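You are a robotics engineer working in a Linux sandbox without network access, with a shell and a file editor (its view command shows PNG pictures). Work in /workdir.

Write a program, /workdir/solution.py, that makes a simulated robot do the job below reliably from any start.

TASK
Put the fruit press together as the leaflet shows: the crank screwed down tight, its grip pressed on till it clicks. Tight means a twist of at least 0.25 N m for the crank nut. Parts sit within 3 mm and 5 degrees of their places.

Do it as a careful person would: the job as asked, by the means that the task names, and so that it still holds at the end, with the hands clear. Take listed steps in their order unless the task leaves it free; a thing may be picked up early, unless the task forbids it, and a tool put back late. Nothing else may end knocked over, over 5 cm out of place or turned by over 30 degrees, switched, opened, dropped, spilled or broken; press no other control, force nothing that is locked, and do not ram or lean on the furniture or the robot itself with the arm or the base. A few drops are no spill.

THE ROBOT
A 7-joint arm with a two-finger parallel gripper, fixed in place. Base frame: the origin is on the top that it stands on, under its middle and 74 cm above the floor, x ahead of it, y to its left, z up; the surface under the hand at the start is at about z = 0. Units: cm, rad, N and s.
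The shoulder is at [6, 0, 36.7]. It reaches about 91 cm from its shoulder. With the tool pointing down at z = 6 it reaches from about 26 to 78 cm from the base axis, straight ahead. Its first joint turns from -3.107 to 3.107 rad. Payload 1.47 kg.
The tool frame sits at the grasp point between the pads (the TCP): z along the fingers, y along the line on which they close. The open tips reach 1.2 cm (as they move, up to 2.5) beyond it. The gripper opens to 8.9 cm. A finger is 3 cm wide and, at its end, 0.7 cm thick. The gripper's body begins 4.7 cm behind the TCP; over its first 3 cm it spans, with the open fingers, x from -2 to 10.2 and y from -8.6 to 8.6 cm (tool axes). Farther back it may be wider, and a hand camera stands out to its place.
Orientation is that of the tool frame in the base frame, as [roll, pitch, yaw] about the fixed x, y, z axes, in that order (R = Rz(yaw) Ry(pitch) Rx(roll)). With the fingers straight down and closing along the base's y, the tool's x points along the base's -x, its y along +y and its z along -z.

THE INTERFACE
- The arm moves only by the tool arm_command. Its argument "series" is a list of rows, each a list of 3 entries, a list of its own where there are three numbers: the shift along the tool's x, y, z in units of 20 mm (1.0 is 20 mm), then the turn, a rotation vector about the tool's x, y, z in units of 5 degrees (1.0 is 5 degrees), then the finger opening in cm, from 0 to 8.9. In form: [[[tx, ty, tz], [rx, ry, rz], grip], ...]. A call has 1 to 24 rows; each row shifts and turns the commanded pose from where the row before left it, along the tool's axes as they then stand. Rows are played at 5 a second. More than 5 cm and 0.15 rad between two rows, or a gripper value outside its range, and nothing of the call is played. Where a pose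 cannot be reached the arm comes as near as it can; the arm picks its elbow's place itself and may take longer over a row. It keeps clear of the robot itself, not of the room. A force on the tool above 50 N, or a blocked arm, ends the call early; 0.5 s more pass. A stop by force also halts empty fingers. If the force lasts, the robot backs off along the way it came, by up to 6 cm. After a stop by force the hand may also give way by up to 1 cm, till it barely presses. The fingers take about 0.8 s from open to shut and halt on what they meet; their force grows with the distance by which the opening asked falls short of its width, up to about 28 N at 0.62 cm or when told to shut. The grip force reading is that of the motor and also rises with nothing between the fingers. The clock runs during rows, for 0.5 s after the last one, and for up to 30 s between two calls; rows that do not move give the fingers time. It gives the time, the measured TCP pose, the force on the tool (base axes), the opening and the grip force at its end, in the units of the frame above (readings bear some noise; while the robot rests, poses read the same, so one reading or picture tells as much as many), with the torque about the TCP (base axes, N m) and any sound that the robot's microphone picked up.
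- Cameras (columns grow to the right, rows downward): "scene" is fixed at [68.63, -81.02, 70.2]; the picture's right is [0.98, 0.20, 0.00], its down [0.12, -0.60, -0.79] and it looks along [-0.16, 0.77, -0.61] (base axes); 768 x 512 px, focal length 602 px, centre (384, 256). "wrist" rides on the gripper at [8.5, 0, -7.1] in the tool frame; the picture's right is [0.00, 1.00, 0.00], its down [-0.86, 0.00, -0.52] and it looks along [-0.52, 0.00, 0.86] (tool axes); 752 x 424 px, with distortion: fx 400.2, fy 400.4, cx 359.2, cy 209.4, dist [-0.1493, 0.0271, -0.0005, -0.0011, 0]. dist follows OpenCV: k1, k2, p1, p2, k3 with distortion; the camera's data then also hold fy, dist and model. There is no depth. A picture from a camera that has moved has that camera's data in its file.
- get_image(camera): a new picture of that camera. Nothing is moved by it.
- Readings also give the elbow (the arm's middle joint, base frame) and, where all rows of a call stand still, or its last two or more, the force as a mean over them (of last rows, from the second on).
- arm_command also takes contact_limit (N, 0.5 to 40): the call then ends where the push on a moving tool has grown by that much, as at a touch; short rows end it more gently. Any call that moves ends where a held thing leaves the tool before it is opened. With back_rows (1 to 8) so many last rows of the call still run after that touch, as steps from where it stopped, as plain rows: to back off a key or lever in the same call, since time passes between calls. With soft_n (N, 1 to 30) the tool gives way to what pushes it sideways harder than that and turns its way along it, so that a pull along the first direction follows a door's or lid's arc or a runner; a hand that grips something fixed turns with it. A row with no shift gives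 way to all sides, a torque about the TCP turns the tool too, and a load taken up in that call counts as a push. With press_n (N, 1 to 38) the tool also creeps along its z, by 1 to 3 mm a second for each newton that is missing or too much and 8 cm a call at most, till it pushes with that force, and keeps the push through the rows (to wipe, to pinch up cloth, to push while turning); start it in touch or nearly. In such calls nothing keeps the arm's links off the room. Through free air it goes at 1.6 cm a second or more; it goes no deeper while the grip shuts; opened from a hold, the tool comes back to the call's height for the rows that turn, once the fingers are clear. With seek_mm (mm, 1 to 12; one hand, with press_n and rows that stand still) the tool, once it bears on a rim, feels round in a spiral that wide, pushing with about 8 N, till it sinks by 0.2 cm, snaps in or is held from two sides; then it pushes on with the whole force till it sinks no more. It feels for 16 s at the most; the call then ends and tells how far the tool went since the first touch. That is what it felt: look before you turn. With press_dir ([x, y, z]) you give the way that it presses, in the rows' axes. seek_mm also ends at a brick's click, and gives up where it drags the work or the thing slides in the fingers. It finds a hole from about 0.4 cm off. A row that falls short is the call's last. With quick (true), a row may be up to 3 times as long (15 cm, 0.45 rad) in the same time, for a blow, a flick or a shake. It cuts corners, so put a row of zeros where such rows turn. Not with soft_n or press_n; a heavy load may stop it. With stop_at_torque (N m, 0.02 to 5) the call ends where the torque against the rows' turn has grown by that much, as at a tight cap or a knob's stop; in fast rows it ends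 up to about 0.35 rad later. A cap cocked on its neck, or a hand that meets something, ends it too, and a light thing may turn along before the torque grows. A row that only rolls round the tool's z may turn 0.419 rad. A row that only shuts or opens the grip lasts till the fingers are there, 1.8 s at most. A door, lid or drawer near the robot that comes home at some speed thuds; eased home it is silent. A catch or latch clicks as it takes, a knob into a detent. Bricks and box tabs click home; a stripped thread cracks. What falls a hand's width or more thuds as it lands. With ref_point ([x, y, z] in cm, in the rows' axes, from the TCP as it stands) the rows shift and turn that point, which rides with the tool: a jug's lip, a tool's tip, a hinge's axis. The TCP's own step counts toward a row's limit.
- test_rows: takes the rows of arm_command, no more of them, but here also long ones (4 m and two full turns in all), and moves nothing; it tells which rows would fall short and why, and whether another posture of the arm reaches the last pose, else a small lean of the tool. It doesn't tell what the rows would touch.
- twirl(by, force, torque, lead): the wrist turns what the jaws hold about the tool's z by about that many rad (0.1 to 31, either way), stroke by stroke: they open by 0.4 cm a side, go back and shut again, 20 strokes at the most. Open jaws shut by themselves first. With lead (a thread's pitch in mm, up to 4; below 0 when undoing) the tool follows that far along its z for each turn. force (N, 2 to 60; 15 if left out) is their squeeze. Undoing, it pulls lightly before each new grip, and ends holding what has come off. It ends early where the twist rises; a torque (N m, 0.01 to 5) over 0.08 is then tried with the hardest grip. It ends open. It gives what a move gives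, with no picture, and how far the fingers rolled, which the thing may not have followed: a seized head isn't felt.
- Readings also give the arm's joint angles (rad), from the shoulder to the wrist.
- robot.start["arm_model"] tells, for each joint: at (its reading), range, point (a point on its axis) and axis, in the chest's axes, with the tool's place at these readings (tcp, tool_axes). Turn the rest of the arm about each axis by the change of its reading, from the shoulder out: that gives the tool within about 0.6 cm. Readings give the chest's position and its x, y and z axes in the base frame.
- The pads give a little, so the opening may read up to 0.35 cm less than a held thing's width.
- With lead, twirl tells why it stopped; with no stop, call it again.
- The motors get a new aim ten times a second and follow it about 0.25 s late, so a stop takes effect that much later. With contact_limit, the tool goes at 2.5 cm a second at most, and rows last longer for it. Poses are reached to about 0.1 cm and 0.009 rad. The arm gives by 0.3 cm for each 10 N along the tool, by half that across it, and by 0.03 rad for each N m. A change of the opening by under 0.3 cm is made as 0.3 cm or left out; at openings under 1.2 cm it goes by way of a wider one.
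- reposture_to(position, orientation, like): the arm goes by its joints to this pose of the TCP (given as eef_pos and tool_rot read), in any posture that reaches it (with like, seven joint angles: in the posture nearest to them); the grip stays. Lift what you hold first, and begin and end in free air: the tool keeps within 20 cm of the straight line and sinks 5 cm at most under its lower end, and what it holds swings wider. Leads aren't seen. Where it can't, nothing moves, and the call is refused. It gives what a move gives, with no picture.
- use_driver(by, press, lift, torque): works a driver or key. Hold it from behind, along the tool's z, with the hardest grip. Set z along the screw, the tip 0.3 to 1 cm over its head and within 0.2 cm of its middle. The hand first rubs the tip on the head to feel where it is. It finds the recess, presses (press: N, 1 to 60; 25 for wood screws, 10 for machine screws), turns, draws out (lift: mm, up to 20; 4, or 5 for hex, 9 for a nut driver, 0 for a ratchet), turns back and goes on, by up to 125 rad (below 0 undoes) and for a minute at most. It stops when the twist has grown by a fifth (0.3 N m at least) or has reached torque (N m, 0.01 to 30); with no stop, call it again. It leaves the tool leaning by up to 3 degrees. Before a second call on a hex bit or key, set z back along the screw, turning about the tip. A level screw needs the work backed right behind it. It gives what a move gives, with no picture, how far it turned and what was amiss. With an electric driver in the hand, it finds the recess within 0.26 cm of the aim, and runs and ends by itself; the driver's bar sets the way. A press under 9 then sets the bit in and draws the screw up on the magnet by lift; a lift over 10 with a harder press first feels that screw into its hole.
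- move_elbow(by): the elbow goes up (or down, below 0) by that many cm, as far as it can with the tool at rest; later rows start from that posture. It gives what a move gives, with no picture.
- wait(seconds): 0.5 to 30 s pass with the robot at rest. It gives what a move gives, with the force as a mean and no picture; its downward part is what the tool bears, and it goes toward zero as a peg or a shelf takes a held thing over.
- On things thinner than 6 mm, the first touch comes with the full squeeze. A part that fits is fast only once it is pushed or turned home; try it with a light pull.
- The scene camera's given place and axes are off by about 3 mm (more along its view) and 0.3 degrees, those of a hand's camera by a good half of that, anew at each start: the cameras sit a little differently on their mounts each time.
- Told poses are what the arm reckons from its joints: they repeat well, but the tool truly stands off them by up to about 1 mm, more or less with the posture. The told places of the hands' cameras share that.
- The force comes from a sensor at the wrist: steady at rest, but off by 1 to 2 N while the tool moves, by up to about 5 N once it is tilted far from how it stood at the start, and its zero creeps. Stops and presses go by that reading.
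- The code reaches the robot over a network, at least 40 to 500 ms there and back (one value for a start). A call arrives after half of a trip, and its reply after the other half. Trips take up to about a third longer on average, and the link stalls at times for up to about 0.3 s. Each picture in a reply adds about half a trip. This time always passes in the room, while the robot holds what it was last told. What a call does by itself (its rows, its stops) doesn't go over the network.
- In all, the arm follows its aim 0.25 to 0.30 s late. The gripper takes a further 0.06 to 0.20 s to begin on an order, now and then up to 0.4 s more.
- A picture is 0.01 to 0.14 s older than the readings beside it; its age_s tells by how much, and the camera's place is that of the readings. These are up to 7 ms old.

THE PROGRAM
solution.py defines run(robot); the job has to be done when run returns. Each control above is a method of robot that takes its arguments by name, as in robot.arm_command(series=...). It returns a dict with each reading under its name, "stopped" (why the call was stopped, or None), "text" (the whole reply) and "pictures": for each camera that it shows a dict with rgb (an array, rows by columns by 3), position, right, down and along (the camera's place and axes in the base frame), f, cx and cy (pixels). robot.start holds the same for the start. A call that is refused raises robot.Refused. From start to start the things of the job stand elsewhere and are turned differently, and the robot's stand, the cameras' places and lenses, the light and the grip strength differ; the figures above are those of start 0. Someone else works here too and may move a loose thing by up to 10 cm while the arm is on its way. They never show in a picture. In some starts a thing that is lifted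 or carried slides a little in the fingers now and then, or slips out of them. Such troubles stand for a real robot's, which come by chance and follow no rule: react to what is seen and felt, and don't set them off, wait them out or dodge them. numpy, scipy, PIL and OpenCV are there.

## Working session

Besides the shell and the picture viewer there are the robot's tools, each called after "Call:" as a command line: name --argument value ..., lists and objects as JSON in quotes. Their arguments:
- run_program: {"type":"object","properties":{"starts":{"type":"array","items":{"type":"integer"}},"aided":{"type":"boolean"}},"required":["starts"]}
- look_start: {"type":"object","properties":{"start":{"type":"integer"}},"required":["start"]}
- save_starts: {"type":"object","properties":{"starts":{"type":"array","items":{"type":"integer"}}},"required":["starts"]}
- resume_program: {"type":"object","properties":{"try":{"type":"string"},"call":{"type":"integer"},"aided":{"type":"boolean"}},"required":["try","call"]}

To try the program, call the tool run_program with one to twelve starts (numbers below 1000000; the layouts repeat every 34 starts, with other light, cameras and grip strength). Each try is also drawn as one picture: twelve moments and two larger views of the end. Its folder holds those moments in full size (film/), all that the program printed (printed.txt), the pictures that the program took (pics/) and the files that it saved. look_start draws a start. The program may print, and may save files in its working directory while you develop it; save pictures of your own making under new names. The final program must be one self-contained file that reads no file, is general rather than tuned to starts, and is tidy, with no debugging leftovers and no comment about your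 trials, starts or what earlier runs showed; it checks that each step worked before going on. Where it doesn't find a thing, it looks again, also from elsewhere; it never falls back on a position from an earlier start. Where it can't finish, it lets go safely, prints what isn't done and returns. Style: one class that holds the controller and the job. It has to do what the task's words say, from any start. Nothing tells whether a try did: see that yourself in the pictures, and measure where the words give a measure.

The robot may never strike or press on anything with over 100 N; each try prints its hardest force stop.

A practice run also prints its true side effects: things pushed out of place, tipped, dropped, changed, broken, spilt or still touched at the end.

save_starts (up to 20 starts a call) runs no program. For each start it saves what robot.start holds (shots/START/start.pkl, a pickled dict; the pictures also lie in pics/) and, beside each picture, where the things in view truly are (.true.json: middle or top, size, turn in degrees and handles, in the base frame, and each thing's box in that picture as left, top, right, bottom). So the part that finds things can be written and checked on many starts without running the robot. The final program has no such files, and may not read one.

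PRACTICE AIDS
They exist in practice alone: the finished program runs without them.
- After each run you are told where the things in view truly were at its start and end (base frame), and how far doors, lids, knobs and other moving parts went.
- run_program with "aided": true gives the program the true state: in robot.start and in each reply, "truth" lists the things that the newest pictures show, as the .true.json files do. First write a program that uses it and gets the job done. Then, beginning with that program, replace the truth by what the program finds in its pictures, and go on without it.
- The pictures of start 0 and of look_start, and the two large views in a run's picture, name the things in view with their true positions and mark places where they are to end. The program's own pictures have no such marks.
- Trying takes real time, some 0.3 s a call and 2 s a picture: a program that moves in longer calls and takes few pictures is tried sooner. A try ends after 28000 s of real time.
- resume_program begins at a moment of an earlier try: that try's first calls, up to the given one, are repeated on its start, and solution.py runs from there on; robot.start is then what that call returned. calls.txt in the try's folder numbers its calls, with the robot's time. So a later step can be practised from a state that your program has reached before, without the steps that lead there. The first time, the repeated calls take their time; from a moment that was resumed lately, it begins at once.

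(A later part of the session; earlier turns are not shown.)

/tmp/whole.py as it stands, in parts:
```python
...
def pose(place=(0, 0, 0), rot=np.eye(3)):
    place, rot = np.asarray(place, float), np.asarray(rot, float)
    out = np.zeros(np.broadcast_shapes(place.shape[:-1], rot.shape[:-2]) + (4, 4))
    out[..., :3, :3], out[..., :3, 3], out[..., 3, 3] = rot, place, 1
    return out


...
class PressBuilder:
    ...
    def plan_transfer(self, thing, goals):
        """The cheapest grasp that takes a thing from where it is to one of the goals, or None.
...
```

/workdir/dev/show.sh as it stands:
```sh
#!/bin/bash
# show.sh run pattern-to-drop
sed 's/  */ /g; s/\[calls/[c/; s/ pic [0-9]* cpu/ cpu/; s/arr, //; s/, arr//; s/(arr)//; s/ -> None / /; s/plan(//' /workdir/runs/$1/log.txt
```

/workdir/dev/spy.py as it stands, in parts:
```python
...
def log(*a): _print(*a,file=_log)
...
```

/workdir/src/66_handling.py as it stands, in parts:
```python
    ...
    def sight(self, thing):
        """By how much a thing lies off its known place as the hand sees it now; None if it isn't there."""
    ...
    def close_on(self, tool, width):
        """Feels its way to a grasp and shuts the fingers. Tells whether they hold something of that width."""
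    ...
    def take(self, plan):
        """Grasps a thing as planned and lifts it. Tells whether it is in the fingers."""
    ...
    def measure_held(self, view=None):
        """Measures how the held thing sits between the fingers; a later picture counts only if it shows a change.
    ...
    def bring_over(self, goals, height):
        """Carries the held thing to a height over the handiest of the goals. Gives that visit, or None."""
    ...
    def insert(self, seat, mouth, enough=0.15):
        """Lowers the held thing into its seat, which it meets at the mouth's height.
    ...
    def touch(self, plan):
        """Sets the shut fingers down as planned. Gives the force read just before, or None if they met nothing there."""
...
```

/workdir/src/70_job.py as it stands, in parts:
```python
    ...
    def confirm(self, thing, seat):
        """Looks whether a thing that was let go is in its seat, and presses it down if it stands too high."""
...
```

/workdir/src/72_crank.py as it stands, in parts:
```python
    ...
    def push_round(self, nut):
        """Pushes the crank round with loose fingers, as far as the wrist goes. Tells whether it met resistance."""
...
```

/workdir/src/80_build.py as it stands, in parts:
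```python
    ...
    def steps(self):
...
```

Call:
run_program --starts '[0,1,2,3,5,6]'

```text
start 0: the program ran to its end; ended at 2594 s after 1561 calls; force stops 0; side effects: none; picture: runs/029_start0/film.png
truly, at the start (base frame, cm): oak stave middle [24.8, 49.9, 0.5], turned 177.0 degrees; oak stave middle [19.4, 35.4, 1.9], turned 139.0 degrees; oak stave middle [28.9, 23.7, 3.4], turned -135.0 degrees; oak stave middle [33.0, 20.2, 1.9], turned -134.0 degrees; oak stave middle [32.1, 20.4, 3.3], turned 168.0 degrees; oak stave middle [26.1, 27.1, 3.3], turned -159.0 degrees; oak stave middle [25.7, 15.6, 1.9], turned -114.0 degrees; oak stave middle [42.0, 18.1, 1.9], turned 131.0 degrees; slotted ring middle [52.6, -22.9, 2.0], turned -173.0 degrees; pressing plunger middle [76.9, -23.9, 7.0], turned -109.0 degrees; spacer block middle [61.2, -35.1, 2.9], turned -76.0 degrees; thrust washer middle [26.7, 7.1, 1.8], turned 158.0 degrees; crank nut middle [69.3, -12.6, 2.7], turned 47.0 degrees; crank grip middle [17.6, 13.1, 2.6], turned 149.0 degrees; press pan middle [41.5, -0.9, 11.1], turned -45.0 degrees; fruit press board middle [44.2, 1.8, 1.6], turned -45.0 degrees
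truly, at the end (base frame, cm): oak stave middle [42.4, -5.5, 10.2], turned 0.0 degrees; oak stave middle [42.4, 5.5, 10.2], turned 180.0 degrees; oak stave middle [46.3, 3.8, 10.2], turned 135.0 degrees; oak stave middle [38.5, 3.9, 10.2], turned 45.0 degrees; oak stave middle [47.9, 0.0, 10.2], turned 90.0 degrees; oak stave middle [46.3, -3.9, 10.2], turned 45.0 degrees; oak stave middle [36.9, 0.0, 10.2], turned -90.0 degrees; oak stave middle [38.5, -3.9, 10.2], turned -45.0 degrees; slotted ring middle [42.4, 0.0, 14.5], turned 135.0 degrees; pressing plunger middle [42.3, -0.1, 10.4], turned -18.0 degrees; spacer block middle [42.4, 0.0, 17.5], turned -29.0 degrees; thrust washer middle [42.4, 0.0, 19.4], turned -173.0 degrees; crank nut middle [44.1, -0.9, 22.0], turned -29.0 degrees; crank grip middle [47.8, -3.0, 24.4], turned -147.0 degrees; press pan middle [41.5, -0.9, 11.1], turned -45.0 degrees; fruit press board middle [44.2, 1.8, 1.6], turned -45.0 degrees
The press is put together.

start 1: the program ran to its end; ended at 1458 s after 885 calls; force stops 0; side effects: none; picture: runs/029_start1/film.png
truly, at the start (base frame, cm): oak stave middle [28.9, 30.4, 3.6], turned -41.0 degrees; oak stave middle [29.1, 17.9, 3.6], turned 140.0 degrees; oak stave middle [25.9, 39.8, 1.9], turned -112.0 degrees; oak stave middle [19.9, 38.7, 5.3], turned -128.0 degrees; oak stave middle [13.4, 29.8, 1.9], turned 135.0 degrees; oak stave middle [22.6, 31.0, 1.9], turned -126.0 degrees; oak stave middle [38.3, 14.2, 1.9], turned 35.0 degrees; oak stave middle [53.4, 18.2, 5.3], turned 46.0 degrees; slotted ring middle [54.5, -18.4, 2.0], turned -45.0 degrees; pressing plunger middle [76.9, -21.0, 7.0], turned 22.0 degrees; spacer block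 middle [63.9, -26.3, 2.9], turned 51.0 degrees; thrust washer middle [15.8, 8.6, 1.8], turned -32.0 degrees; crank nut middle [60.7, -9.0, 2.7], turned 126.0 degrees; crank grip middle [29.2, 9.3, 2.6], turned 154.0 degrees; press pan middle [41.5, -0.9, 11.1], turned -45.0 degrees; fruit press board middle [44.2, 1.8, 1.6], turned -45.0 degrees
truly, at the end (base frame, cm): oak stave middle [47.8, 0.1, 10.2], turned 90.0 degrees; oak stave middle [46.2, 3.9, 10.2], turned -45.0 degrees; oak stave middle [38.5, 3.9, 10.2], turned 44.0 degrees; oak stave middle [46.2, -3.8, 10.2], turned -135.0 degrees; oak stave middle [36.9, 0.1, 10.2], turned -90.0 degrees; oak stave middle [42.3, -5.5, 10.2], turned 180.0 degrees; oak stave middle [38.5, -3.8, 10.2], turned -46.0 degrees; oak stave middle [42.3, 5.5, 10.2], turned 0.0 degrees; slotted ring middle [42.3, 0.1, 14.5], turned 0.0 degrees; pressing plunger middle [42.3, 0.0, 10.4], turned 107.0 degrees; spacer block middle [42.3, 0.1, 17.5], turned 76.0 degrees; thrust washer middle [42.4, 0.0, 19.4], turned -128.0 degrees; crank nut middle [44.0, -0.9, 22.0], turned -30.0 degrees; crank grip middle [47.7, -3.1, 24.4], turned 132.0 degrees; press pan middle [41.4, -0.9, 11.1], turned -45.0 degrees; fruit press board middle [44.2, 1.8, 1.6], turned -45.0 degrees
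The press is put together.

start 2: the program ran to its end; ended at 2424 s after 1210 calls; force stops 0; side effects: none; picture: runs/029_start2/film.png
truly, at the start (base frame, cm): oak stave middle [22.3, 26.1, 4.6], turned 138.0 degrees; oak stave middle [28.0, 41.9, 5.3], turned 139.0 degrees; oak stave middle [32.7, 20.5, 1.9], turned -130.0 degrees; oak stave middle [36.4, 32.7, 1.8], turned -105.0 degrees; oak stave middle [33.2, 9.1, 1.9], turned 109.0 degrees; oak stave middle [20.7, 25.4, 3.6], turned -44.0 degrees; oak stave middle [33.1, 37.4, 1.5], turned -109.0 degrees; oak stave middle [56.7, 18.4, 5.3], turned 19.0 degrees; slotted ring middle [52.0, -16.1, 2.0], turned -46.0 degrees; pressing plunger middle [83.1, -22.1, 6.6], turned 142.0 degrees; spacer block middle [61.4, -33.1, 2.9], turned -119.0 degrees; thrust washer middle [25.4, 4.6, 1.8], turned -29.0 degrees; crank nut middle [62.7, -5.2, 2.7], turned -62.0 degrees; crank grip middle [17.6, 14.7, 2.6], turned 119.0 degrees; press pan middle [41.5, -0.9, 11.1], turned -45.0 degrees; fruit press board middle [44.2, 1.8, 1.6], turned -45.0 degrees
truly, at the end (base frame, cm): oak stave middle [47.9, 0.0, 10.2], turned -90.0 degrees; oak stave middle [42.5, 5.5, 10.2], turned 0.0 degrees; oak stave middle [38.6, 3.9, 10.2], turned 45.0 degrees; oak stave middle [46.3, -3.9, 10.2], turned -135.0 degrees; oak stave middle [38.6, -3.9, 10.2], turned -45.0 degrees; oak stave middle [37.0, 0.0, 10.2], turned -89.0 degrees; oak stave middle [46.3, 3.9, 10.2], turned -45.0 degrees; oak stave middle [42.4, -5.5, 10.2], turned 180.0 degrees; slotted ring middle [42.5, 0.0, 14.5], turned 45.0 degrees; pressing plunger middle [42.5, 0.0, 10.4], turned -118.0 degrees; spacer block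 middle [42.5, 0.0, 17.5], turned -95.0 degrees; thrust washer middle [42.4, 0.0, 19.4], turned 90.0 degrees; crank nut middle [40.6, 0.6, 22.0], turned 162.0 degrees; crank grip middle [36.5, 1.9, 24.4], turned 19.0 degrees; press pan middle [41.5, -0.9, 11.1], turned -45.0 degrees; fruit press board middle [44.2, 1.8, 1.6], turned -45.0 degrees
The press is put together.

start 3: the program ran to its end; ended at 1772 s after 1082 calls; force stops 0; side effects: none; picture: runs/029_start3/film.png
truly, at the start (base frame, cm): oak stave middle [42.0, 53.2, 1.6], turned -18.0 degrees; oak stave middle [29.8, 28.7, 1.9], turned -174.0 degrees; oak stave middle [34.1, 51.9, 1.9], turned 93.0 degrees; oak stave middle [27.7, 45.6, 1.9], turned -166.0 degrees; oak stave middle [30.8, 39.7, 6.7], turned 29.0 degrees; oak stave middle [39.9, 36.6, 1.9], turned -177.0 degrees; oak stave middle [48.4, 40.0, 1.9], turned -166.0 degrees; oak stave middle [52.8, 32.0, 5.3], turned -107.0 degrees; slotted ring middle [22.9, -8.5, 2.0], turned 96.0 degrees; pressing plunger middle [35.5, -27.2, 7.0], turned -52.0 degrees; spacer block middle [21.5, -23.4, 2.9], turned 25.0 degrees; thrust washer middle [23.6, 33.4, 1.8], turned 136.0 degrees; crank nut middle [45.2, 2.3, 2.7], turned -116.0 degrees; crank grip middle [23.6, 27.9, 2.6], turned 114.0 degrees; press pan middle [28.7, 10.0, 11.1], turned -90.0 degrees; fruit press board middle [32.5, 10.0, 1.6], turned -90.0 degrees
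truly, at the end (base frame, cm): oak stave middle [34.0, 13.8, 10.2], turned -45.0 degrees; oak stave middle [30.1, 15.4, 10.2], turned 180.0 degrees; oak stave middle [35.5, 9.9, 10.2], turned 89.0 degrees; oak stave middle [24.6, 9.9, 10.2], turned 89.0 degrees; oak stave middle [30.0, 4.4, 10.2], turned 180.0 degrees; oak stave middle [26.2, 13.8, 10.2], turned -135.0 degrees; oak stave middle [26.1, 6.1, 10.2], turned 134.0 degrees; oak stave middle [33.9, 6.0, 10.2], turned 44.0 degrees; slotted ring middle [30.1, 9.9, 14.5], turned 180.0 degrees; pressing plunger middle [30.1, 9.9, 10.4], turned 69.0 degrees; spacer block middle [30.1, 9.9, 17.5], turned 118.0 degrees; thrust washer middle [30.0, 9.9, 19.4], turned 82.0 degrees; crank nut middle [31.9, 10.4, 22.0], turned 13.0 degrees; crank grip middle [36.1, 11.3, 24.4], turned 138.0 degrees; press pan middle [28.8, 9.9, 11.1], turned -90.0 degrees; fruit press board middle [32.5, 10.0, 1.6], turned -90.0 degrees
The press is put together.

start 5: the program ran to its end; ended at 1930 s after 937 calls; force stops 0; side effects: none; picture: runs/029_start5/film.png
truly, at the start (base frame, cm): oak stave middle [40.2, 0.2, 6.7], turned 25.0 degrees; oak stave middle [29.8, -9.7, 1.9], turned 168.0 degrees; oak stave middle [37.6, -5.9, 1.9], turned 178.0 degrees; oak stave middle [28.5, -22.3, 1.9], turned 155.0 degrees; oak stave middle [54.9, -2.2, 0.5], turned 93.0 degrees; oak stave middle [38.3, 6.3, 1.9], turned -89.0 degrees; oak stave middle [47.2, 4.4, 1.9], turned -156.0 degrees; oak stave middle [47.8, -16.8, 1.9], turned 167.0 degrees; slotted ring middle [25.5, -56.5, 2.0], turned -90.0 degrees; pressing plunger middle [44.1, -72.0, 7.0], turned -90.0 degrees; spacer block middle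 [20.1, -68.0, 2.9], turned 17.0 degrees; thrust washer middle [19.9, -11.2, 1.8], turned 1.0 degrees; crank nut middle [37.5, -58.6, 2.7], turned 97.0 degrees; crank grip middle [19.2, -21.0, 2.6], turned -124.0 degrees; press pan middle [28.7, -35.0, 11.1], turned -90.0 degrees; fruit press board middle [32.5, -35.0, 1.6], turned -90.0 degrees
truly, at the end (base frame, cm): oak stave middle [33.9, -31.2, 10.2], turned -45.0 degrees; oak stave middle [26.1, -38.9, 10.2], turned -45.0 degrees; oak stave middle [24.5, -35.0, 10.2], turned -90.0 degrees; oak stave middle [30.0, -40.5, 10.2], turned 180.0 degrees; oak stave middle [26.1, -31.2, 10.2], turned -135.0 degrees; oak stave middle [35.5, -35.1, 10.2], turned 90.0 degrees; oak stave middle [33.9, -38.9, 10.2], turned 45.0 degrees; oak stave middle [30.0, -29.5, 10.2], turned 0.0 degrees; slotted ring middle [29.9, -35.1, 14.5], turned -45.0 degrees; pressing plunger middle [30.0, -35.1, 10.4], turned 10.0 degrees; spacer block middle [29.9, -35.1, 17.5], turned 35.0 degrees; thrust washer middle [29.9, -35.1, 19.4], turned 19.0 degrees; crank nut middle [30.6, -36.8, 22.0], turned -72.0 degrees; crank grip middle [31.9, -40.9, 24.4], turned 5.0 degrees; press pan middle [28.7, -35.0, 11.1], turned -90.0 degrees; fruit press board middle [32.5, -35.0, 1.6], turned -90.0 degrees
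The press is put together.

start 6: the program ran to its end; ended at 1629 s after 960 calls; force stops 0; side effects: none; picture: runs/029_start6/film.png
truly, at the start (base frame, cm): oak stave middle [67.1, 25.1, 2.9], turned 133.0 degrees; oak stave middle [78.8, 24.3, 2.0], turned -66.0 degrees; oak stave middle [72.5, 19.6, 1.9], turned -48.0 degrees; oak stave middle [56.7, 14.6, 1.9], turned 129.0 degrees; oak stave middle [66.5, 24.1, 1.9], turned 148.0 degrees; oak stave middle [77.7, 16.1, 3.6], turned 143.0 degrees; oak stave middle [73.2, 7.4, 6.7], turned -168.0 degrees; oak stave middle [68.9, -3.6, 5.3], turned 45.0 degrees; slotted ring middle [24.0, -12.0, 2.0], turned -135.0 degrees; pressing plunger middle [22.6, -28.9, 7.0], turned -49.0 degrees; spacer block middle [11.4, -16.2, 2.9], turned 17.0 degrees; thrust washer middle [37.5, 17.4, 0.4], turned -55.0 degrees; crank nut middle [32.6, -31.4, 2.7], turned 34.0 degrees; crank grip middle [46.5, 22.1, 2.6], turned 126.0 degrees; fruit press leaflet middle [45.6, -39.3, 13.3], turned -136.0 degrees; press pan middle [41.5, 0.9, 11.1], turned -135.0 degrees
truly, at the end (base frame, cm): oak stave middle [37.0, 0.0, 10.2], turned 90.0 degrees; oak stave middle [47.9, -0.1, 10.2], turned -90.0 degrees; oak stave middle [46.4, 3.9, 10.2], turned -45.0 degrees; oak stave middle [42.4, 5.5, 10.2], turned 179.0 degrees; oak stave middle [38.6, 3.8, 10.2], turned -135.0 degrees; oak stave middle [46.3, -3.9, 10.2], turned 45.0 degrees; oak stave middle [38.6, -3.9, 10.2], turned 135.0 degrees; oak stave middle [42.4, -5.5, 10.2], turned 180.0 degrees; slotted ring middle [42.4, -0.1, 14.5], turned 180.0 degrees; pressing plunger middle [42.5, 0.0, 10.4], turned 14.0 degrees; spacer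 block middle [42.4, 0.0, 17.5], turned 169.0 degrees; thrust washer middle [42.4, 0.0, 19.4], turned -113.0 degrees; crank nut middle [43.8, -1.4, 22.0], turned -46.0 degrees; crank grip middle [46.8, -4.5, 24.4], turned 125.0 degrees; press pan middle [41.5, 0.9, 11.1], turned -135.0 degrees; fruit press board middle [44.2, -1.8, 1.6], turned -135.0 degrees
The press is put together.
```

```bash
cd /workdir; cat > dev/sum.sh <<'E'
#!/bin/bash
# sum.sh run-number : one block per start
for d in /workdir/runs/$1_*; do n=$(basename $d); l=$d/log.txt
echo "$n $(grep -h '^Not done\|put together' $d/printed.txt | cut -c1-60) | $(grep '^END' $l | cut -d'[' -f1) steps@$(grep '=== STEP' $l | awk '{printf "%s ",$5}')| lost $(grep -c 'left the tool' $l) thud $(grep -c thud $l) search $(grep -c '^ *search' $l) slide $(grep -c '^ *slide' $l) takeF $(grep -c '^ *take.*False' $l) insF $(grep -c '^ *insert.*False' $l) confF $(grep -c '^ *confirm.*False' $l) seek $(grep -c seek_mm $l) setdown $(grep -c '^ *set_down' $l) laydown $(grep -c '^ *lay_down' $l) findpress $(grep -c '^ *find_press' $l) trav $(grep -c 'TRAVEL FAILED' $l) crash $(grep -c '^CRASH' $l) warn $(grep -c '^WARNING' $l)"
done
E
chmod +x dev/sum.sh; dev/sum.sh 029
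```

```text
029_start0 The press is put together. | END 1556 2593.9  steps@0 32 52 233 867 918 952 985 1020 1320 1508 1545 1555 | lost 1 thud 0 search 9 slide 5 takeF 4 insF 0 confF 0 seek 1 setdown 1 laydown 0 findpress 0 trav 0 crash 0 warn 0
029_start1 The press is put together. | END 876 1457.7  steps@0 30 57 210 419 447 502 532 569 751 826 864 875 | lost 0 thud 0 search 0 slide 1 takeF 1 insF 0 confF 0 seek 0 setdown 1 laydown 0 findpress 0 trav 0 crash 0 warn 0
029_start2 The press is put together. | END 1204 2423.4  steps@0 29 54 262 527 558 591 622 692 922 1154 1194 1203 | lost 2 thud 1 search 4 slide 9 takeF 0 insF 0 confF 0 seek 1 setdown 3 laydown 1 findpress 0 trav 2 crash 0 warn 0
029_start3 The press is put together. | END 1079 1771.8  steps@0 31 58 197 492 523 557 590 733 950 1033 1068 1078 | lost 0 thud 0 search 3 slide 2 takeF 1 insF 1 confF 0 seek 3 setdown 5 laydown 2 findpress 0 trav 0 crash 0 warn 0
029_start5 The press is put together. | END 929 1929.9  steps@0 30 51 197 452 484 522 554 594 772 879 917 928 | lost 0 thud 0 search 0 slide 5 takeF 1 insF 0 confF 0 seek 0 setdown 0 laydown 0 findpress 0 trav 13 crash 0 warn 0
029_start6 The press is put together. | END 958 1628.6  steps@0 30 55 222 482 542 582 620 658 836 909 948 957 | lost 3 thud 0 search 2 slide 4 takeF 2 insF 0 confF 0 seek 3 setdown 1 laydown 1 findpress 0 trav 1 crash 0 warn 0
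```

View /workdir/runs/029_start1/film.png

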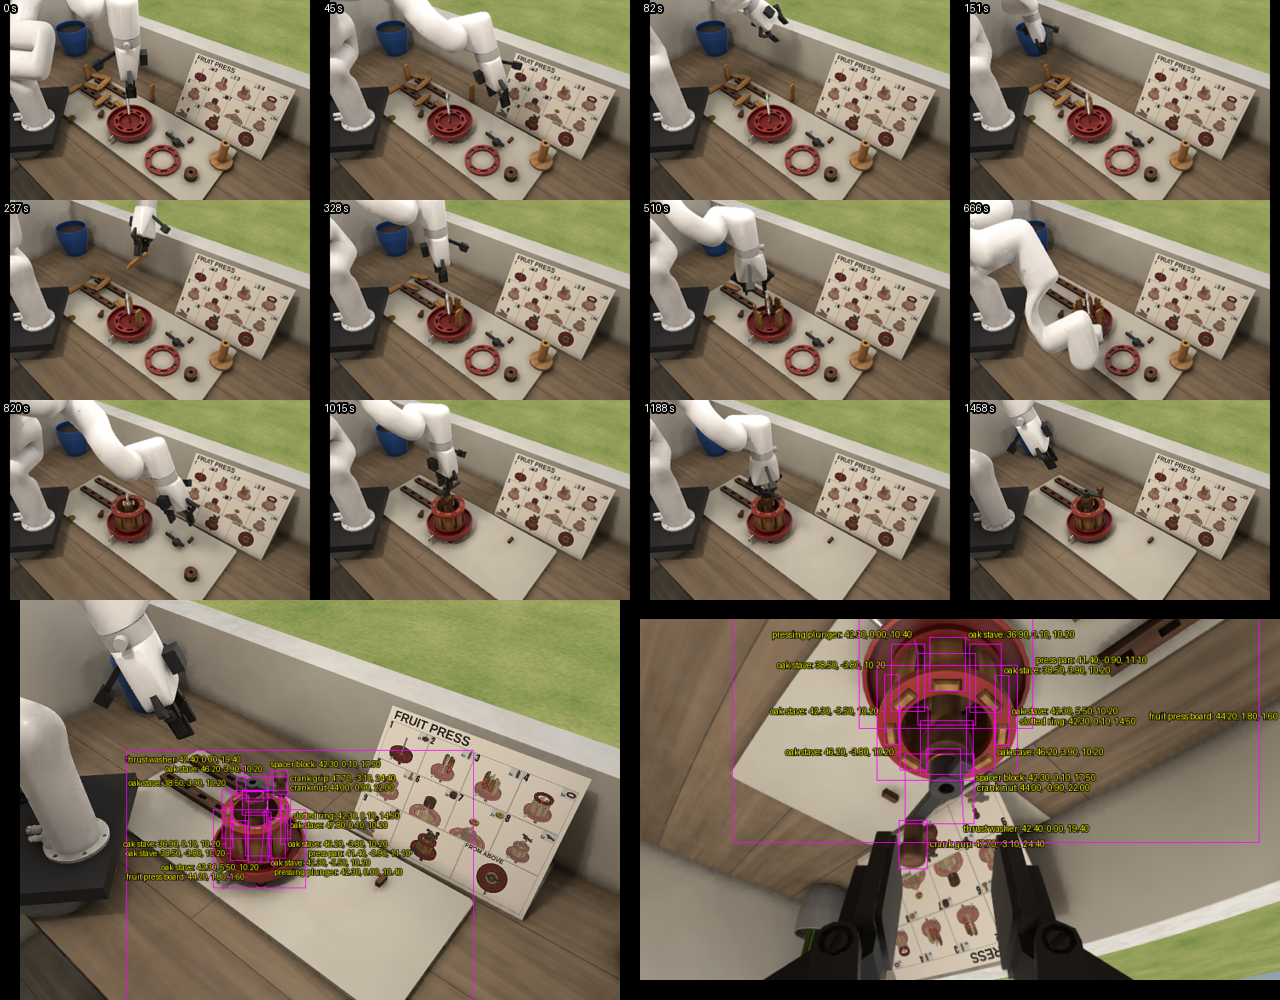

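```bash
cd /workdir; cat > dev/odd.sh <<'E'
#!/bin/bash
# odd.sh run [from to] : the log without the routine lines
/workdir/dev/show.sh $1 | awk -v a=${2:-0} -v b=${3:-99999} '{ if (match($0,/\[c [0-9]+/)) c=substr($0,RSTART+3,RLENGTH-3)+0; if (c>=a && c<=b) print }' | grep -v "^ *sink\|^ *press \[\|measure_held.*True\|^ *close_on.*True\|^ *sight.*-> \[\|^ *let_go\|^ *put_aside\|^ *bring_over.*visit\|^ *seen_in True\|^ *confirm.*True\|^ *insert.*True\|^ *crank True\|^ *push_round.*False\|^ *plan_transfer.*-> \|^ *inspect\|call.*press_n.*None | \[\]\|^ *touch.*-> \[" | sed 's/ cpu [0-9]*//; s/<bound.*>>//; s/; the commanded pose.*|/ |/' | cut -c1-${W:-170}
E
chmod +x dev/odd.sh; dev/odd.sh 029_start0
```

```text
=== STEP 0 call 0 clock 0
=== STEP 1 call 32 clock 47.4
=== STEP 2 call 52 clock 80.6
 take(stave g59 w3.3 c3.1 tilt 30/60 open 5.5/5.5)) -> True [c 60-72] 
 seen_in False 1 [ 0.07 0.14 -0.25] [-0.33 0.02 1.1 ] q0.88
fit_part(stave, 1.50) -> True [c 53-93] 
 call 110 arm_command {} F [-0.1 -0.4 -0.2] M [ 0.04 -0.01 0.03] w 2.41 | stopped in row 5: the held thing left the tool | []
 measure_held() -> False [c 111-110] nothing held
 take(stave g59 w3.3 c4.3 tilt 30/60 open 4.7/5.5)) -> False [c 100-110] 
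 search(stave) [c 111-121] 
 take(stave g83 w3.3 c3.2 tilt 24/50 open 5.5/5.5)) -> True [c 127-138] 
fit_part(stave, 1.50) -> True [c 94-153] 
 take(stave g81 w3.3 c3.2 tilt 22/50 open 5.5/5.5)) -> True [c 163-173] 
 call 184 arm_command {'seek_mm': 4, 'press_n': 6} F [0.7 1.1 5. ] M [-0.07 -0.07 0.13] w 3.33 | None | ['the tool went since the first touch: [-0.14, -0.51, -0.19]']
fit_part(stave, 1.50) -> True [c 154-187] 
 take(stave g81 w3.3 c3.9 tilt 32/50 open 5.5/5.5)) -> True [c 195-206] 
fit_part(stave, 1.50) -> True [c 188-221] 
review() -> True [c 222-233] 
=== STEP 3 call 233 clock 415.0
 plan_transfer(stave[-23.81 -0.5 1.95] t90 q0.91) [c 240-239] 
 plan_transfer(stave[-21.03 7.53 1.97] t90 q0.82) [c 240-239] 
 take(stave g81 w3.3 c4.7 tilt 40/50 open 4.1/5.5)) -> True [c 240-253] 
 set_down(1.50) -> True [c 254-266] 
 take(stave g156 w1.0 c1.3 tilt 21/20 open 3.2/3.2)) -> True [c 273-282] 
fit_part(stave, 1.50) -> True [c 234-297] 
 plan_transfer(stave[-21.03 7.55 1.91] t90 q0.78) [c 306-305] 
 plan_transfer(stave[-21.03 7.55 1.91] t90 q0.78) [c 306-305] 
 plan_transfer(stave[-21.03 7.55 1.91] t90 q0.78) [c 306-305] 
 plan_slide(stave[-21.03 7.55 1.91] t90 q0.78) -> touch(tilt 0 shift [-18. -0. 0.]) [c 306-305] 
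 slide(stave[-39.04 7.51 1.91] t90 q0.78) -> True [c 306-316] 
 take(stave g65 w3.3 c4.4 tilt 30/60 open 5.5/5.5)) -> True [c 324-335] 
fit_part(stave, 1.50) -> True [c 298-351] 
 take(stave g56 w3.3 c3.9 tilt 30/60 open 5.5/5.5)) -> True [c 366-375] 
fit_part(stave, 1.50) -> True [c 352-390] 
 search(stave) [c 391-414] 
 search(stave) [c 425-454] 
 search(stave) [c 469-492] 
 search(stave) [c 504-584] 
 search(stave) [c 597-616] 
 search(stave) [c 628-663] 
 search(stave) [c 676-816] 
 take(stave g57 w3.3 c3.2 tilt 30/60 open 5.5/5.5)) -> True [c 823-834] 
 seen_in False 1 [-0.02 0.11 -0.28] [-0.68 -0.06 -0.28] q0.72
fit_part(stave, 1.50) -> True [c 391-856] 
review() -> True [c 857-867] 
=== STEP 4 call 867 clock 1393.7
 close_on(2.58) -> False [c 881-882] 
 take(ring g33 w2.6 c3.4 tilt 18/18 open 4.8/4.8)) -> False [c 876-884] 
 take(ring g33 w2.6 c3.4 tilt 18/18 open 4.8/4.8)) -> True [c 895-905] 
fit_part(ring, 1.50) -> True [c 868-918] 
=== STEP 5 call 918 clock 1477.4
 take(plunger g5 w3.2 c1.7 tilt 35/35 open 5.4/5.4)) -> True [c 926-936] 
fit_part(plunger, 16.00) -> True [c 919-952] 
=== STEP 6 call 952 clock 1532.0
 take(spacer g0 w4.8 c0.9 tilt 0/0 open 7.0/7.0)) -> True [c 961-970] 
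fit_part(spacer, 4.80) -> True [c 953-985] 
=== STEP 7 call 985 clock 1591.0
 take(washer g2 w3.4 c1.4 tilt 11/10 open 5.6/5.6)) -> True [c 992-1001] 
 seen_in False 1 [-0.24 0.1 -0.22] [ 0.69 1.41 -0.06] q0.81
fit_part(washer, 1.80) -> True [c 986-1020] 
=== STEP 8 call 1020 clock 1644.9
 close_on(1.05) -> False [c 1032-1033] 
 take(nut g41 w1.1 c4.8 tilt 6/90 open 2.5/3.2)) -> False [c 1028-1035] 
 close_on(1.05) -> False [c 1055-1056] 
 take(nut g25 w1.1 c5.4 tilt 6/90 open 2.5/3.2)) -> False [c 1046-1058] 
 plan_slide(nut[27.85 10.08 2.8 ] t89 q0.76) -> touch(tilt 20 shift [ 1.34 -3.23 0. ]) [c 1070-1069] 
 slide(nut[29.29 6.95 2.8 ] t89 q0.76) -> True [c 1070-1080] 
 take(nut g25 w1.1 c5.0 tilt 6/90 open 3.2/3.2)) -> True [c 1091-1104] 
 start_thread(False) -> True [c 1113-1120] 
fit_part(nut, 0.00, ) -> True [c 1021-1129] 
 call 1170 arm_command {'stop_at_torque': 0.07} F [-0.1 -0.5 0.2] M [ 0.07 -0.02 -0.01] w 3.43 | stopped in row 19: the torque grew by the amount asked | []
 push_round(nut[-1.44 -1.23 22.66] t0 q1.00) -> True [c 1170-1171] 
 tighten(nut[-1.38 1.25 22.67] t0 q1.00) -> False [c 1177-1223] 
 call 1278 arm_command {'stop_at_torque': 0.07} F [-0.5 -0.7 0.9] M [ 0.11 -0.07 -0.02] w 3.56 | stopped in row 20: the torque grew by the amount asked | []
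 push_round(nut[ 1.37 1.27 22. ] t0 q1.00) -> True [c 1278-1279] 
 tighten(nut[ 1.84 -0.12 22.03] t0 q1.00) -> True [c 1285-1312] 
screw_down() -> True [c 1130-1320] 
=== STEP 9 call 1320 clock 2187.4
plan_transfer(grip[-26.88 -8.36 2.63] t80 q0.90) [c 1335-1334] 
plan_transfer(grip[-26.88 -8.36 2.63] t80 q0.90) [c 1335-1334] 
plan_transfer(grip[-26.88 -8.36 2.63] t80 q0.90) [c 1335-1334] 
 plan_slide(grip[-26.88 -8.36 2.63] t80 q0.90) -> touch(tilt 20 shift [6.36 6.36 0. ]) [c 1335-1334] 
slide(grip[-20.37 -2.14 2.63] t80 q0.90) -> True [c 1335-1342] 
plan_transfer(grip[-26.91 -8.3 2.51] t78 q0.84) [c 1363-1362] 
plan_transfer(grip[-26.91 -8.3 2.51] t78 q0.84) [c 1363-1362] 
plan_transfer(grip[-26.91 -8.3 2.51] t78 q0.84) [c 1363-1362] 
 plan_slide(grip[-26.91 -8.3 2.51] t78 q0.84) -> touch(tilt 20 shift [6.36 6.36 0. ]) [c 1363-1362] 
slide(grip[-20.63 -1.98 2.51] t78 q0.84) -> True [c 1363-1370] 
plan_transfer(grip[-26.85 -8.3 2.65] t80 q0.91) [c 1391-1390] 
plan_transfer(grip[-26.85 -8.3 2.65] t80 q0.91) [c 1391-1390] 
plan_transfer(grip[-26.85 -8.3 2.65] t80 q0.91) [c 1391-1390] 
 plan_slide(grip[-26.85 -8.3 2.65] t80 q0.91) -> touch(tilt 20 shift [16.63 -6.89 0. ]) [c 1391-1390] 
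slide(grip[-10.17 -15.22 2.65] t80 q0.91) -> True [c 1391-1399] 
search(grip) [c 1425-1438] 
take(grip g10 w2.6 c7.3 tilt 28/110 open 4.8/4.8)) -> True [c 1445-1456] 
put_grip [c 1457-1468] 
 call 1494 arm_command {'press_n': np.float64(18.2)} F [-4.5 -0.8 17.8] M [0.01 0.27 0. ] w 0.0 | None | ['heard: snap']
press_on(grip[ 5.76 2.15 24.63] t0 q0.86, [47.94 -2.56 26.73], 38) [c 1484-1495] 
=== STEP 10 call 1508 clock 2526.8
 tighten(nut[ 1.82 -0.25 22.12] t0 q1.00) -> True [c 1516-1537] 
screw_down() -> True [c 1509-1545] 
=== STEP 11 call 1545 clock 2576.3
review() -> True [c 1546-1555] 
=== STEP 12 call 1555 clock 2589.1
END 1556 2593.9 ['stave', 'stave', 'stave', 'stave', 'stave', 'stave', 'stave', 'stave', 'ring', 'plunger', 'spacer', 'washer', 'nut', 'grip']
```

```bash
cd /workdir && for s in 2 3; do echo "## $s"; dev/odd.sh 029_start$s | grep -v "take(.*True\|^fit_part.*True\|=== STEP\|^review.*True" | uniq | cut -c1-150; done
```

```text
## 2
 plan_transfer(stave[-12.91 -0.09 1.89] t90 q0.86) [c 93-92] 
 plan_slide(stave[-12.91 -0.09 1.89] t90 q0.86) -> touch(tilt 0 shift [-0.71 -0.71 0. ]) [c 93-92] 
 slide(stave[-13.58 -0.75 1.89] t90 q0.86) -> True [c 93-105] 
 plan_transfer(stave[-13.42 -0.66 1.9 ] t90 q0.92) [c 186-185] 
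 plan_slide(stave[-13.42 -0.66 1.9 ] t90 q0.92) -> touch(tilt 0 shift [-0.71 -0.71 0. ]) [c 186-185] 
 slide(stave[-14.09 -1.27 1.9 ] t90 q0.92) -> True [c 186-193] 
 plan_transfer(stave[-33.29 2.68 3.77] t88 q0.85) [c 205-204] 
 plan_slide(stave[-33.29 2.68 3.77] t88 q0.85) [c 205-204] 
 slide(stave[-33.29 2.68 3.77] t88 q0.85) -> False [c 205-204] 
 plan_transfer(stave[-32.84 4.18 4.97] t89 q0.56) [c 205-204] 
 plan_slide(stave[-32.84 4.18 4.97] t89 q0.56) -> touch(tilt 20 shift [-1.41 1.41 0. ]) [c 205-204] 
 slide(stave[-34.15 5.44 4.97] t89 q0.56) -> True [c 205-213] 
 plan_transfer(stave[-34.6 3.86 3.61] t90 q0.93) [c 276-275] 
 set_down(1.50) -> True [c 287-299] 
 plan_transfer(stave[-21.43 7.59 1.94] t90 q0.78) [c 340-339] 
 plan_slide(stave[-21.43 7.59 1.94] t90 q0.78) -> touch(tilt 0 shift [9. 0. 0.]) [c 340-339] 
 slide(stave[-12.41 7.72 1.94] t90 q0.78) -> True [c 340-347] 
 plan_slide(stave[-13.85 -1. 1.9 ] t90 q0.87) -> touch(tilt 0 shift [0.38 0.92 0. ]) [c 399-398] 
 slide(stave[-13.5 -0.08 1.9 ] t90 q0.87) -> True [c 399-407] 
 call 447 arm_command {'seek_mm': 4, 'press_n': 6} F [ 0.2 -0.9 1.1] M [-0.03 0.11 0.08] w 3.31 | stopped in row 3: it sank and bears again, or is hel
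 search(stave) [c 451-484] 
 call 649 arm_command {} F [ 0.4 -0.5 0.4] M [ 0.05 0.03 -0.01] w 2.28 | stopped in row 11: the held thing left the tool | ['heard: thud']
 TRAVEL FAILED 649 [-0.4 1.1 1.68 1.94 1.97 -0.99 -0.05] [-0.05 -0.28 0.06 2.52 -0.01 0.9 1.33] stopped in row 11: the held thing left the tool; t
 bring_over(2.60) [c 647-649] 
 bring_over(2.60) [c 650-649] 
 search(washer) [c 650-662] 
 start_thread(False) -> True [c 717-724] 
 call 743 arm_command {'stop_at_torque': 0.07} F [ 0. -0.4 0.3] M [ 0.08 0. -0.04] w 3.44 | stopped in row 16: the torque grew by the amount asked | [
 push_round(nut[ 1.8 0.67 23.06] t0 q1.00) -> True [c 743-744] 
 tighten(nut[ 0.92 -1.66 23.03] t0 q1.00) -> False [c 750-796] 
 call 882 arm_command {'stop_at_torque': 0.07} F [0.6 0.1 0.5] M [ 0. 0.06 -0.04] w 3.55 | stopped in row 18: the torque grew by the amount asked | []
 push_round(nut[-0.88 -1.64 22.05] t0 q1.00) -> True [c 882-883] 
 tighten(nut[-1.86 -0.39 22.04] t0 q1.00) -> True [c 889-914] 
screw_down() -> True [c 735-922] 
plan_transfer(grip[-27.97 -7.1 2.61] t81 q0.90) [c 937-936] 
 plan_slide(grip[-27.97 -7.1 2.61] t81 q0.90) -> touch(tilt 20 shift [5.54 2.3 0. ]) [c 937-936] 
slide(grip[-22.36 -4.79 2.61] t81 q0.90) -> True [c 937-944] 
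plan_transfer(grip[-27.57 -7.09 2.6 ] t81 q0.93) [c 965-964] 
 plan_slide(grip[-27.57 -7.09 2.6 ] t81 q0.93) -> touch(tilt 20 shift [4.24 4.24 0. ]) [c 965-964] 
slide(grip[-23.4 -2.89 2.6 ] t81 q0.93) -> True [c 965-972] 
plan_transfer(grip[-27.59 -7.06 2.6 ] t81 q0.91) [c 990-989] 
 plan_slide(grip[-27.59 -7.06 2.6 ] t81 q0.91) -> touch(tilt 20 shift [ 12.73 -12.73 0. ]) [c 990-989] 
slide(grip[-14.83 -19.77 2.6 ] t81 q0.91) -> True [c 990-1002] 
 call 1003 arm_command {'contact_limit': 12} F [ 0.4 -0.1 0.1] M [ 0. 0.03 -0.04] w 0.0 | None | ["out of reach, approached as far as the arm can: row
search(grip) [c 1030-1039] 
 call 1060 arm_command {} F [0.5 0.1 0.3] M [-0.06 0.03 -0.01] w 2.56 | None | ['out of reach, approached as far as the arm can: row 11 (row 11: joint
 TRAVEL FAILED 1060 [ 3.06 -0.69 -1.54 1.87 2.51 -0.76 -3.08] [ 0.65 -0.02 0.11 2.45 -0.83 1.65 -0.55] 
 bring_over(2.85) [c 1059-1060] 
put_grip [c 1059-1060] 
 bring_over(0.80) [c 1062-1061] 
 set_down(0.00) -> False [c 1062-1061] 
 bring_over(0.80) [c 1062-1061] 
 set_down(0.00) -> False [c 1062-1061] 
 lay_down() [c 1062-1070] 
search(grip) [c 1079-1089] 
put_grip [c 1108-1119] 
 call 1141 arm_command {'press_n': np.float64(14.899999999999999)} F [-4.7 -0.4 14.7] M [-0.03 0.26 -0.04] w 0.0 | None | ['heard: snap']
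press_on(grip[-5.01 -3.64 24.62] t1 q0.84, [36.31 0.95 26.72], 38) [c 1132-1142] 
 tighten(nut[-1.95 -0.03 22.15] t0 q1.00) -> True [c 1163-1186] 
screw_down() -> True [c 1155-1194] 
END 1204 2423.4 ['stave', 'stave', 'stave', 'stave', 'stave', 'stave', 'stave', 'stave', 'ring', 'plunger', 'spacer', 'washer', 'nut', 'grip']
## 3
 plan_transfer(stave[-30. 18.35 1.93] t90 q0.80) [c 206-205] 
 set_down(1.50) -> True [c 216-228] 
 plan_transfer(stave[-35.58 -2.34 1.89] t90 q0.88) [c 273-272] 
 set_down(1.50) -> True [c 285-297] 
 plan_transfer(stave[-26.6 9.87 1.9 ] t90 q0.90) [c 339-338] 
 plan_slide(stave[-26.6 9.87 1.9 ] t90 q0.90) -> touch(tilt 0 shift [-18. 0. 0.]) [c 339-338] 
 slide(stave[-44.61 9.86 1.9 ] t90 q0.90) -> True [c 339-349] 
 plan_transfer(stave[-18.66 -0.18 1.98] t90 q0.91) [c 395-394] 
 plan_slide(stave[-18.66 -0.18 1.98] t90 q0.91) -> touch(tilt 0 shift [ 0.77 -1.85 0. ]) [c 395-394] 
 slide(stave[-17.96 -2.02 1.98] t90 q0.91) -> True [c 395-403] 
 bring_over(2.30) [c 426-425] 
 bring_over(2.30) [c 427-426] 
 set_down(1.50) -> False [c 427-426] 
 bring_over(0.80) [c 427-426] 
 set_down(0.00) -> False [c 427-426] 
 lay_down() [c 427-435] 
 search(stave) [c 436-448] 
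 call 552 arm_command {'seek_mm': 4, 'press_n': 6} F [ 0.3 0.5 -0.8] M [-0.11 -0.03 0.08] w 3.16 | None | ['the tool went since the first touch: [-0.2
 call 587 arm_command {'seek_mm': 4, 'press_n': 6} F [-0.4 1.1 0.8] M [-0.16 -0.06 0.03] w 4.68 | stopped in row 3: it sank and bears again, or is hel
 give_way([-0.3 0.9 -0.2], [-0.12 -0.07 0. ]) [c 623-625] at [-0.08 0.07 20.35] F [0.1 1.2 0.8]
 give_way([-0.3 0.9 -0.2], [-0.12 -0.07 0. ]) [c 628-630] at [-0.08 0.08 20.34] F [0.2 1.1 0.8]
 give_way([-0.3 0.9 -0.2], [-0.12 -0.07 0. ]) [c 633-635] at [-0.09 0.08 20.34] F [ 3.4 0.1 -0.9]
 give_way([-0.3 0.9 -0.2], [-0.12 -0.07 0. ]) [c 638-640] at [-0.08 0.07 20.33] F [2.1 3. 0. ]
 give_way([-0.3 0.9 -0.2], [-0.12 -0.07 0. ]) [c 643-645] at [-0.08 0.08 20.32] F [2.1 3.5 0.4]
 give_way([-0.3 0.9 -0.2], [-0.12 -0.07 0. ]) [c 648-650] at [-0.11 0.06 20.28] F [ 4.3 1.3 -0.8]
 give_way([-0.3 0.9 -0.2], [-0.12 -0.07 0. ]) [c 653-655] at [-0.15 0.11 20.27] F [ 0.8 1.3 -0.8]
 give_way([-0.3 0.9 -0.2], [-0.12 -0.07 0. ]) [c 658-660] at [-0.13 0.11 20.17] F [ 1.4 3.2 -0.4]
 insert(1.80) -> False [c 619-660] at [-0.13 0.11 20.17] F [ 1.4 3.2 -0.4]
 bring_over(2.60) [c 661-663] 
 bring_over(2.60) [c 664-663] 
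 bring_over(0.80) [c 666-665] 
 set_down(0.00) -> False [c 666-665] 
 lay_down() [c 666-672] 
 search(washer) [c 673-684] 
 sight(washer[37.84 -0.04 1.86] t1 q0.73) [c 697-697] 
 take(washer g0 w3.4 c1.0 tilt 1/0 open 5.6/5.6)) -> False [c 694-697] 
 call 730 arm_command {'seek_mm': 4, 'press_n': 6} F [-0.6 1. 0.7] M [-0.16 -0.1 0. ] w 3.16 | stopped in row 3: it sank and bears again, or is held f
 search(nut) [c 734-762] 
 start_thread(False) -> True [c 795-802] 
 call 906 arm_command {'stop_at_torque': 0.07} F [-0.5 1.1 0.4] M [-0.15 -0.1 0. ] w 3.44 | stopped in row 21: the torque grew by the amount asked | [
 push_round(nut[-1.46 1.13 22.07] t0 q1.00) -> True [c 906-907] 
 tighten(nut[ 0.11 1.95 22.06] t0 q1.00) -> True [c 913-943] 
screw_down() -> True [c 812-950] 
put_grip [c 975-996] 
 call 1019 arm_command {'press_n': np.float64(14.899999999999999)} F [-4.8 0.4 14.9] M [-0.15 0.09 0.01] w 0.0 | None | ['heard: snap']
press_on(grip[-1.83 5.97 24.59] t0 q0.85, [35.98 11.74 26.69], 38) [c 1010-1020] 
 tighten(nut[ 0.32 2.02 22.19] t0 q1.00) -> True [c 1041-1061] 
screw_down() -> True [c 1034-1068] 
END 1079 1771.8 ['stave', 'stave', 'stave', 'stave', 'stave', 'stave', 'stave', 'stave', 'ring', 'plunger', 'spacer', 'washer', 'nut', 'grip']
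```

```bash
cd /workdir; ls; ls src dev; wc -l src/*.py; cat build.sh; ls tries 2>/dev/null | tail -20
```

```text
build.sh
dev
pics
runs
shots
solution.py
src
start0
dev:
a.png
all.py
b.png
base.py
collect.py
data
dims.py
e1.py
e2.py
kin0.py
lib.py
meas.py
odd.sh
recal.py
room.py
sheet.py
sheet0.png
sheet12.png
sheet16.png
sheet20.png
sheet24.png
sheet28.png
sheet32.png
sheet4.png
sheet8.png
show.sh
spy.py
src_v1
sum.sh
t0.py
t1.py
t10.py
t11.py
t12.py
t2.py
t3.py
t4.py
t5.py
t6.py
t7.py
t8.py
t9.py
tile.py
truth.py

src:
10_geometry.py
20_arm.py
30_shapes.py
33_fixtures.py
35_parts.py
40_vision.py
42_search.py
44_board.py
60_motion.py
62_looking.py
63_finding.py
64_planning.py
66_handling.py
70_job.py
72_crank.py
80_build.py
99_run.py
   119 src/10_geometry.py
   249 src/20_arm.py
    81 src/30_shapes.py
    43 src/33_fixtures.py
   165 src/35_parts.py
   199 src/40_vision.py
   159 src/42_search.py
    86 src/44_board.py
   203 src/60_motion.py
   117 src/62_looking.py
    92 src/63_finding.py
   164 src/64_planning.py
   241 src/66_handling.py
   163 src/70_job.py
   144 src/72_crank.py
    38 src/80_build.py
     3 src/99_run.py
  2266 total
#!/bin/bash
# build.sh [dev tail files...]
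cd /workdir; cat src/[0-9]*.py > solution.py
for f in "$@"; do echo >> solution.py; cat dev/$f >> solution.py; done
python3 -c "import ast;ast.parse(open('/workdir/solution.py').read())" && wc -l solution.py
```

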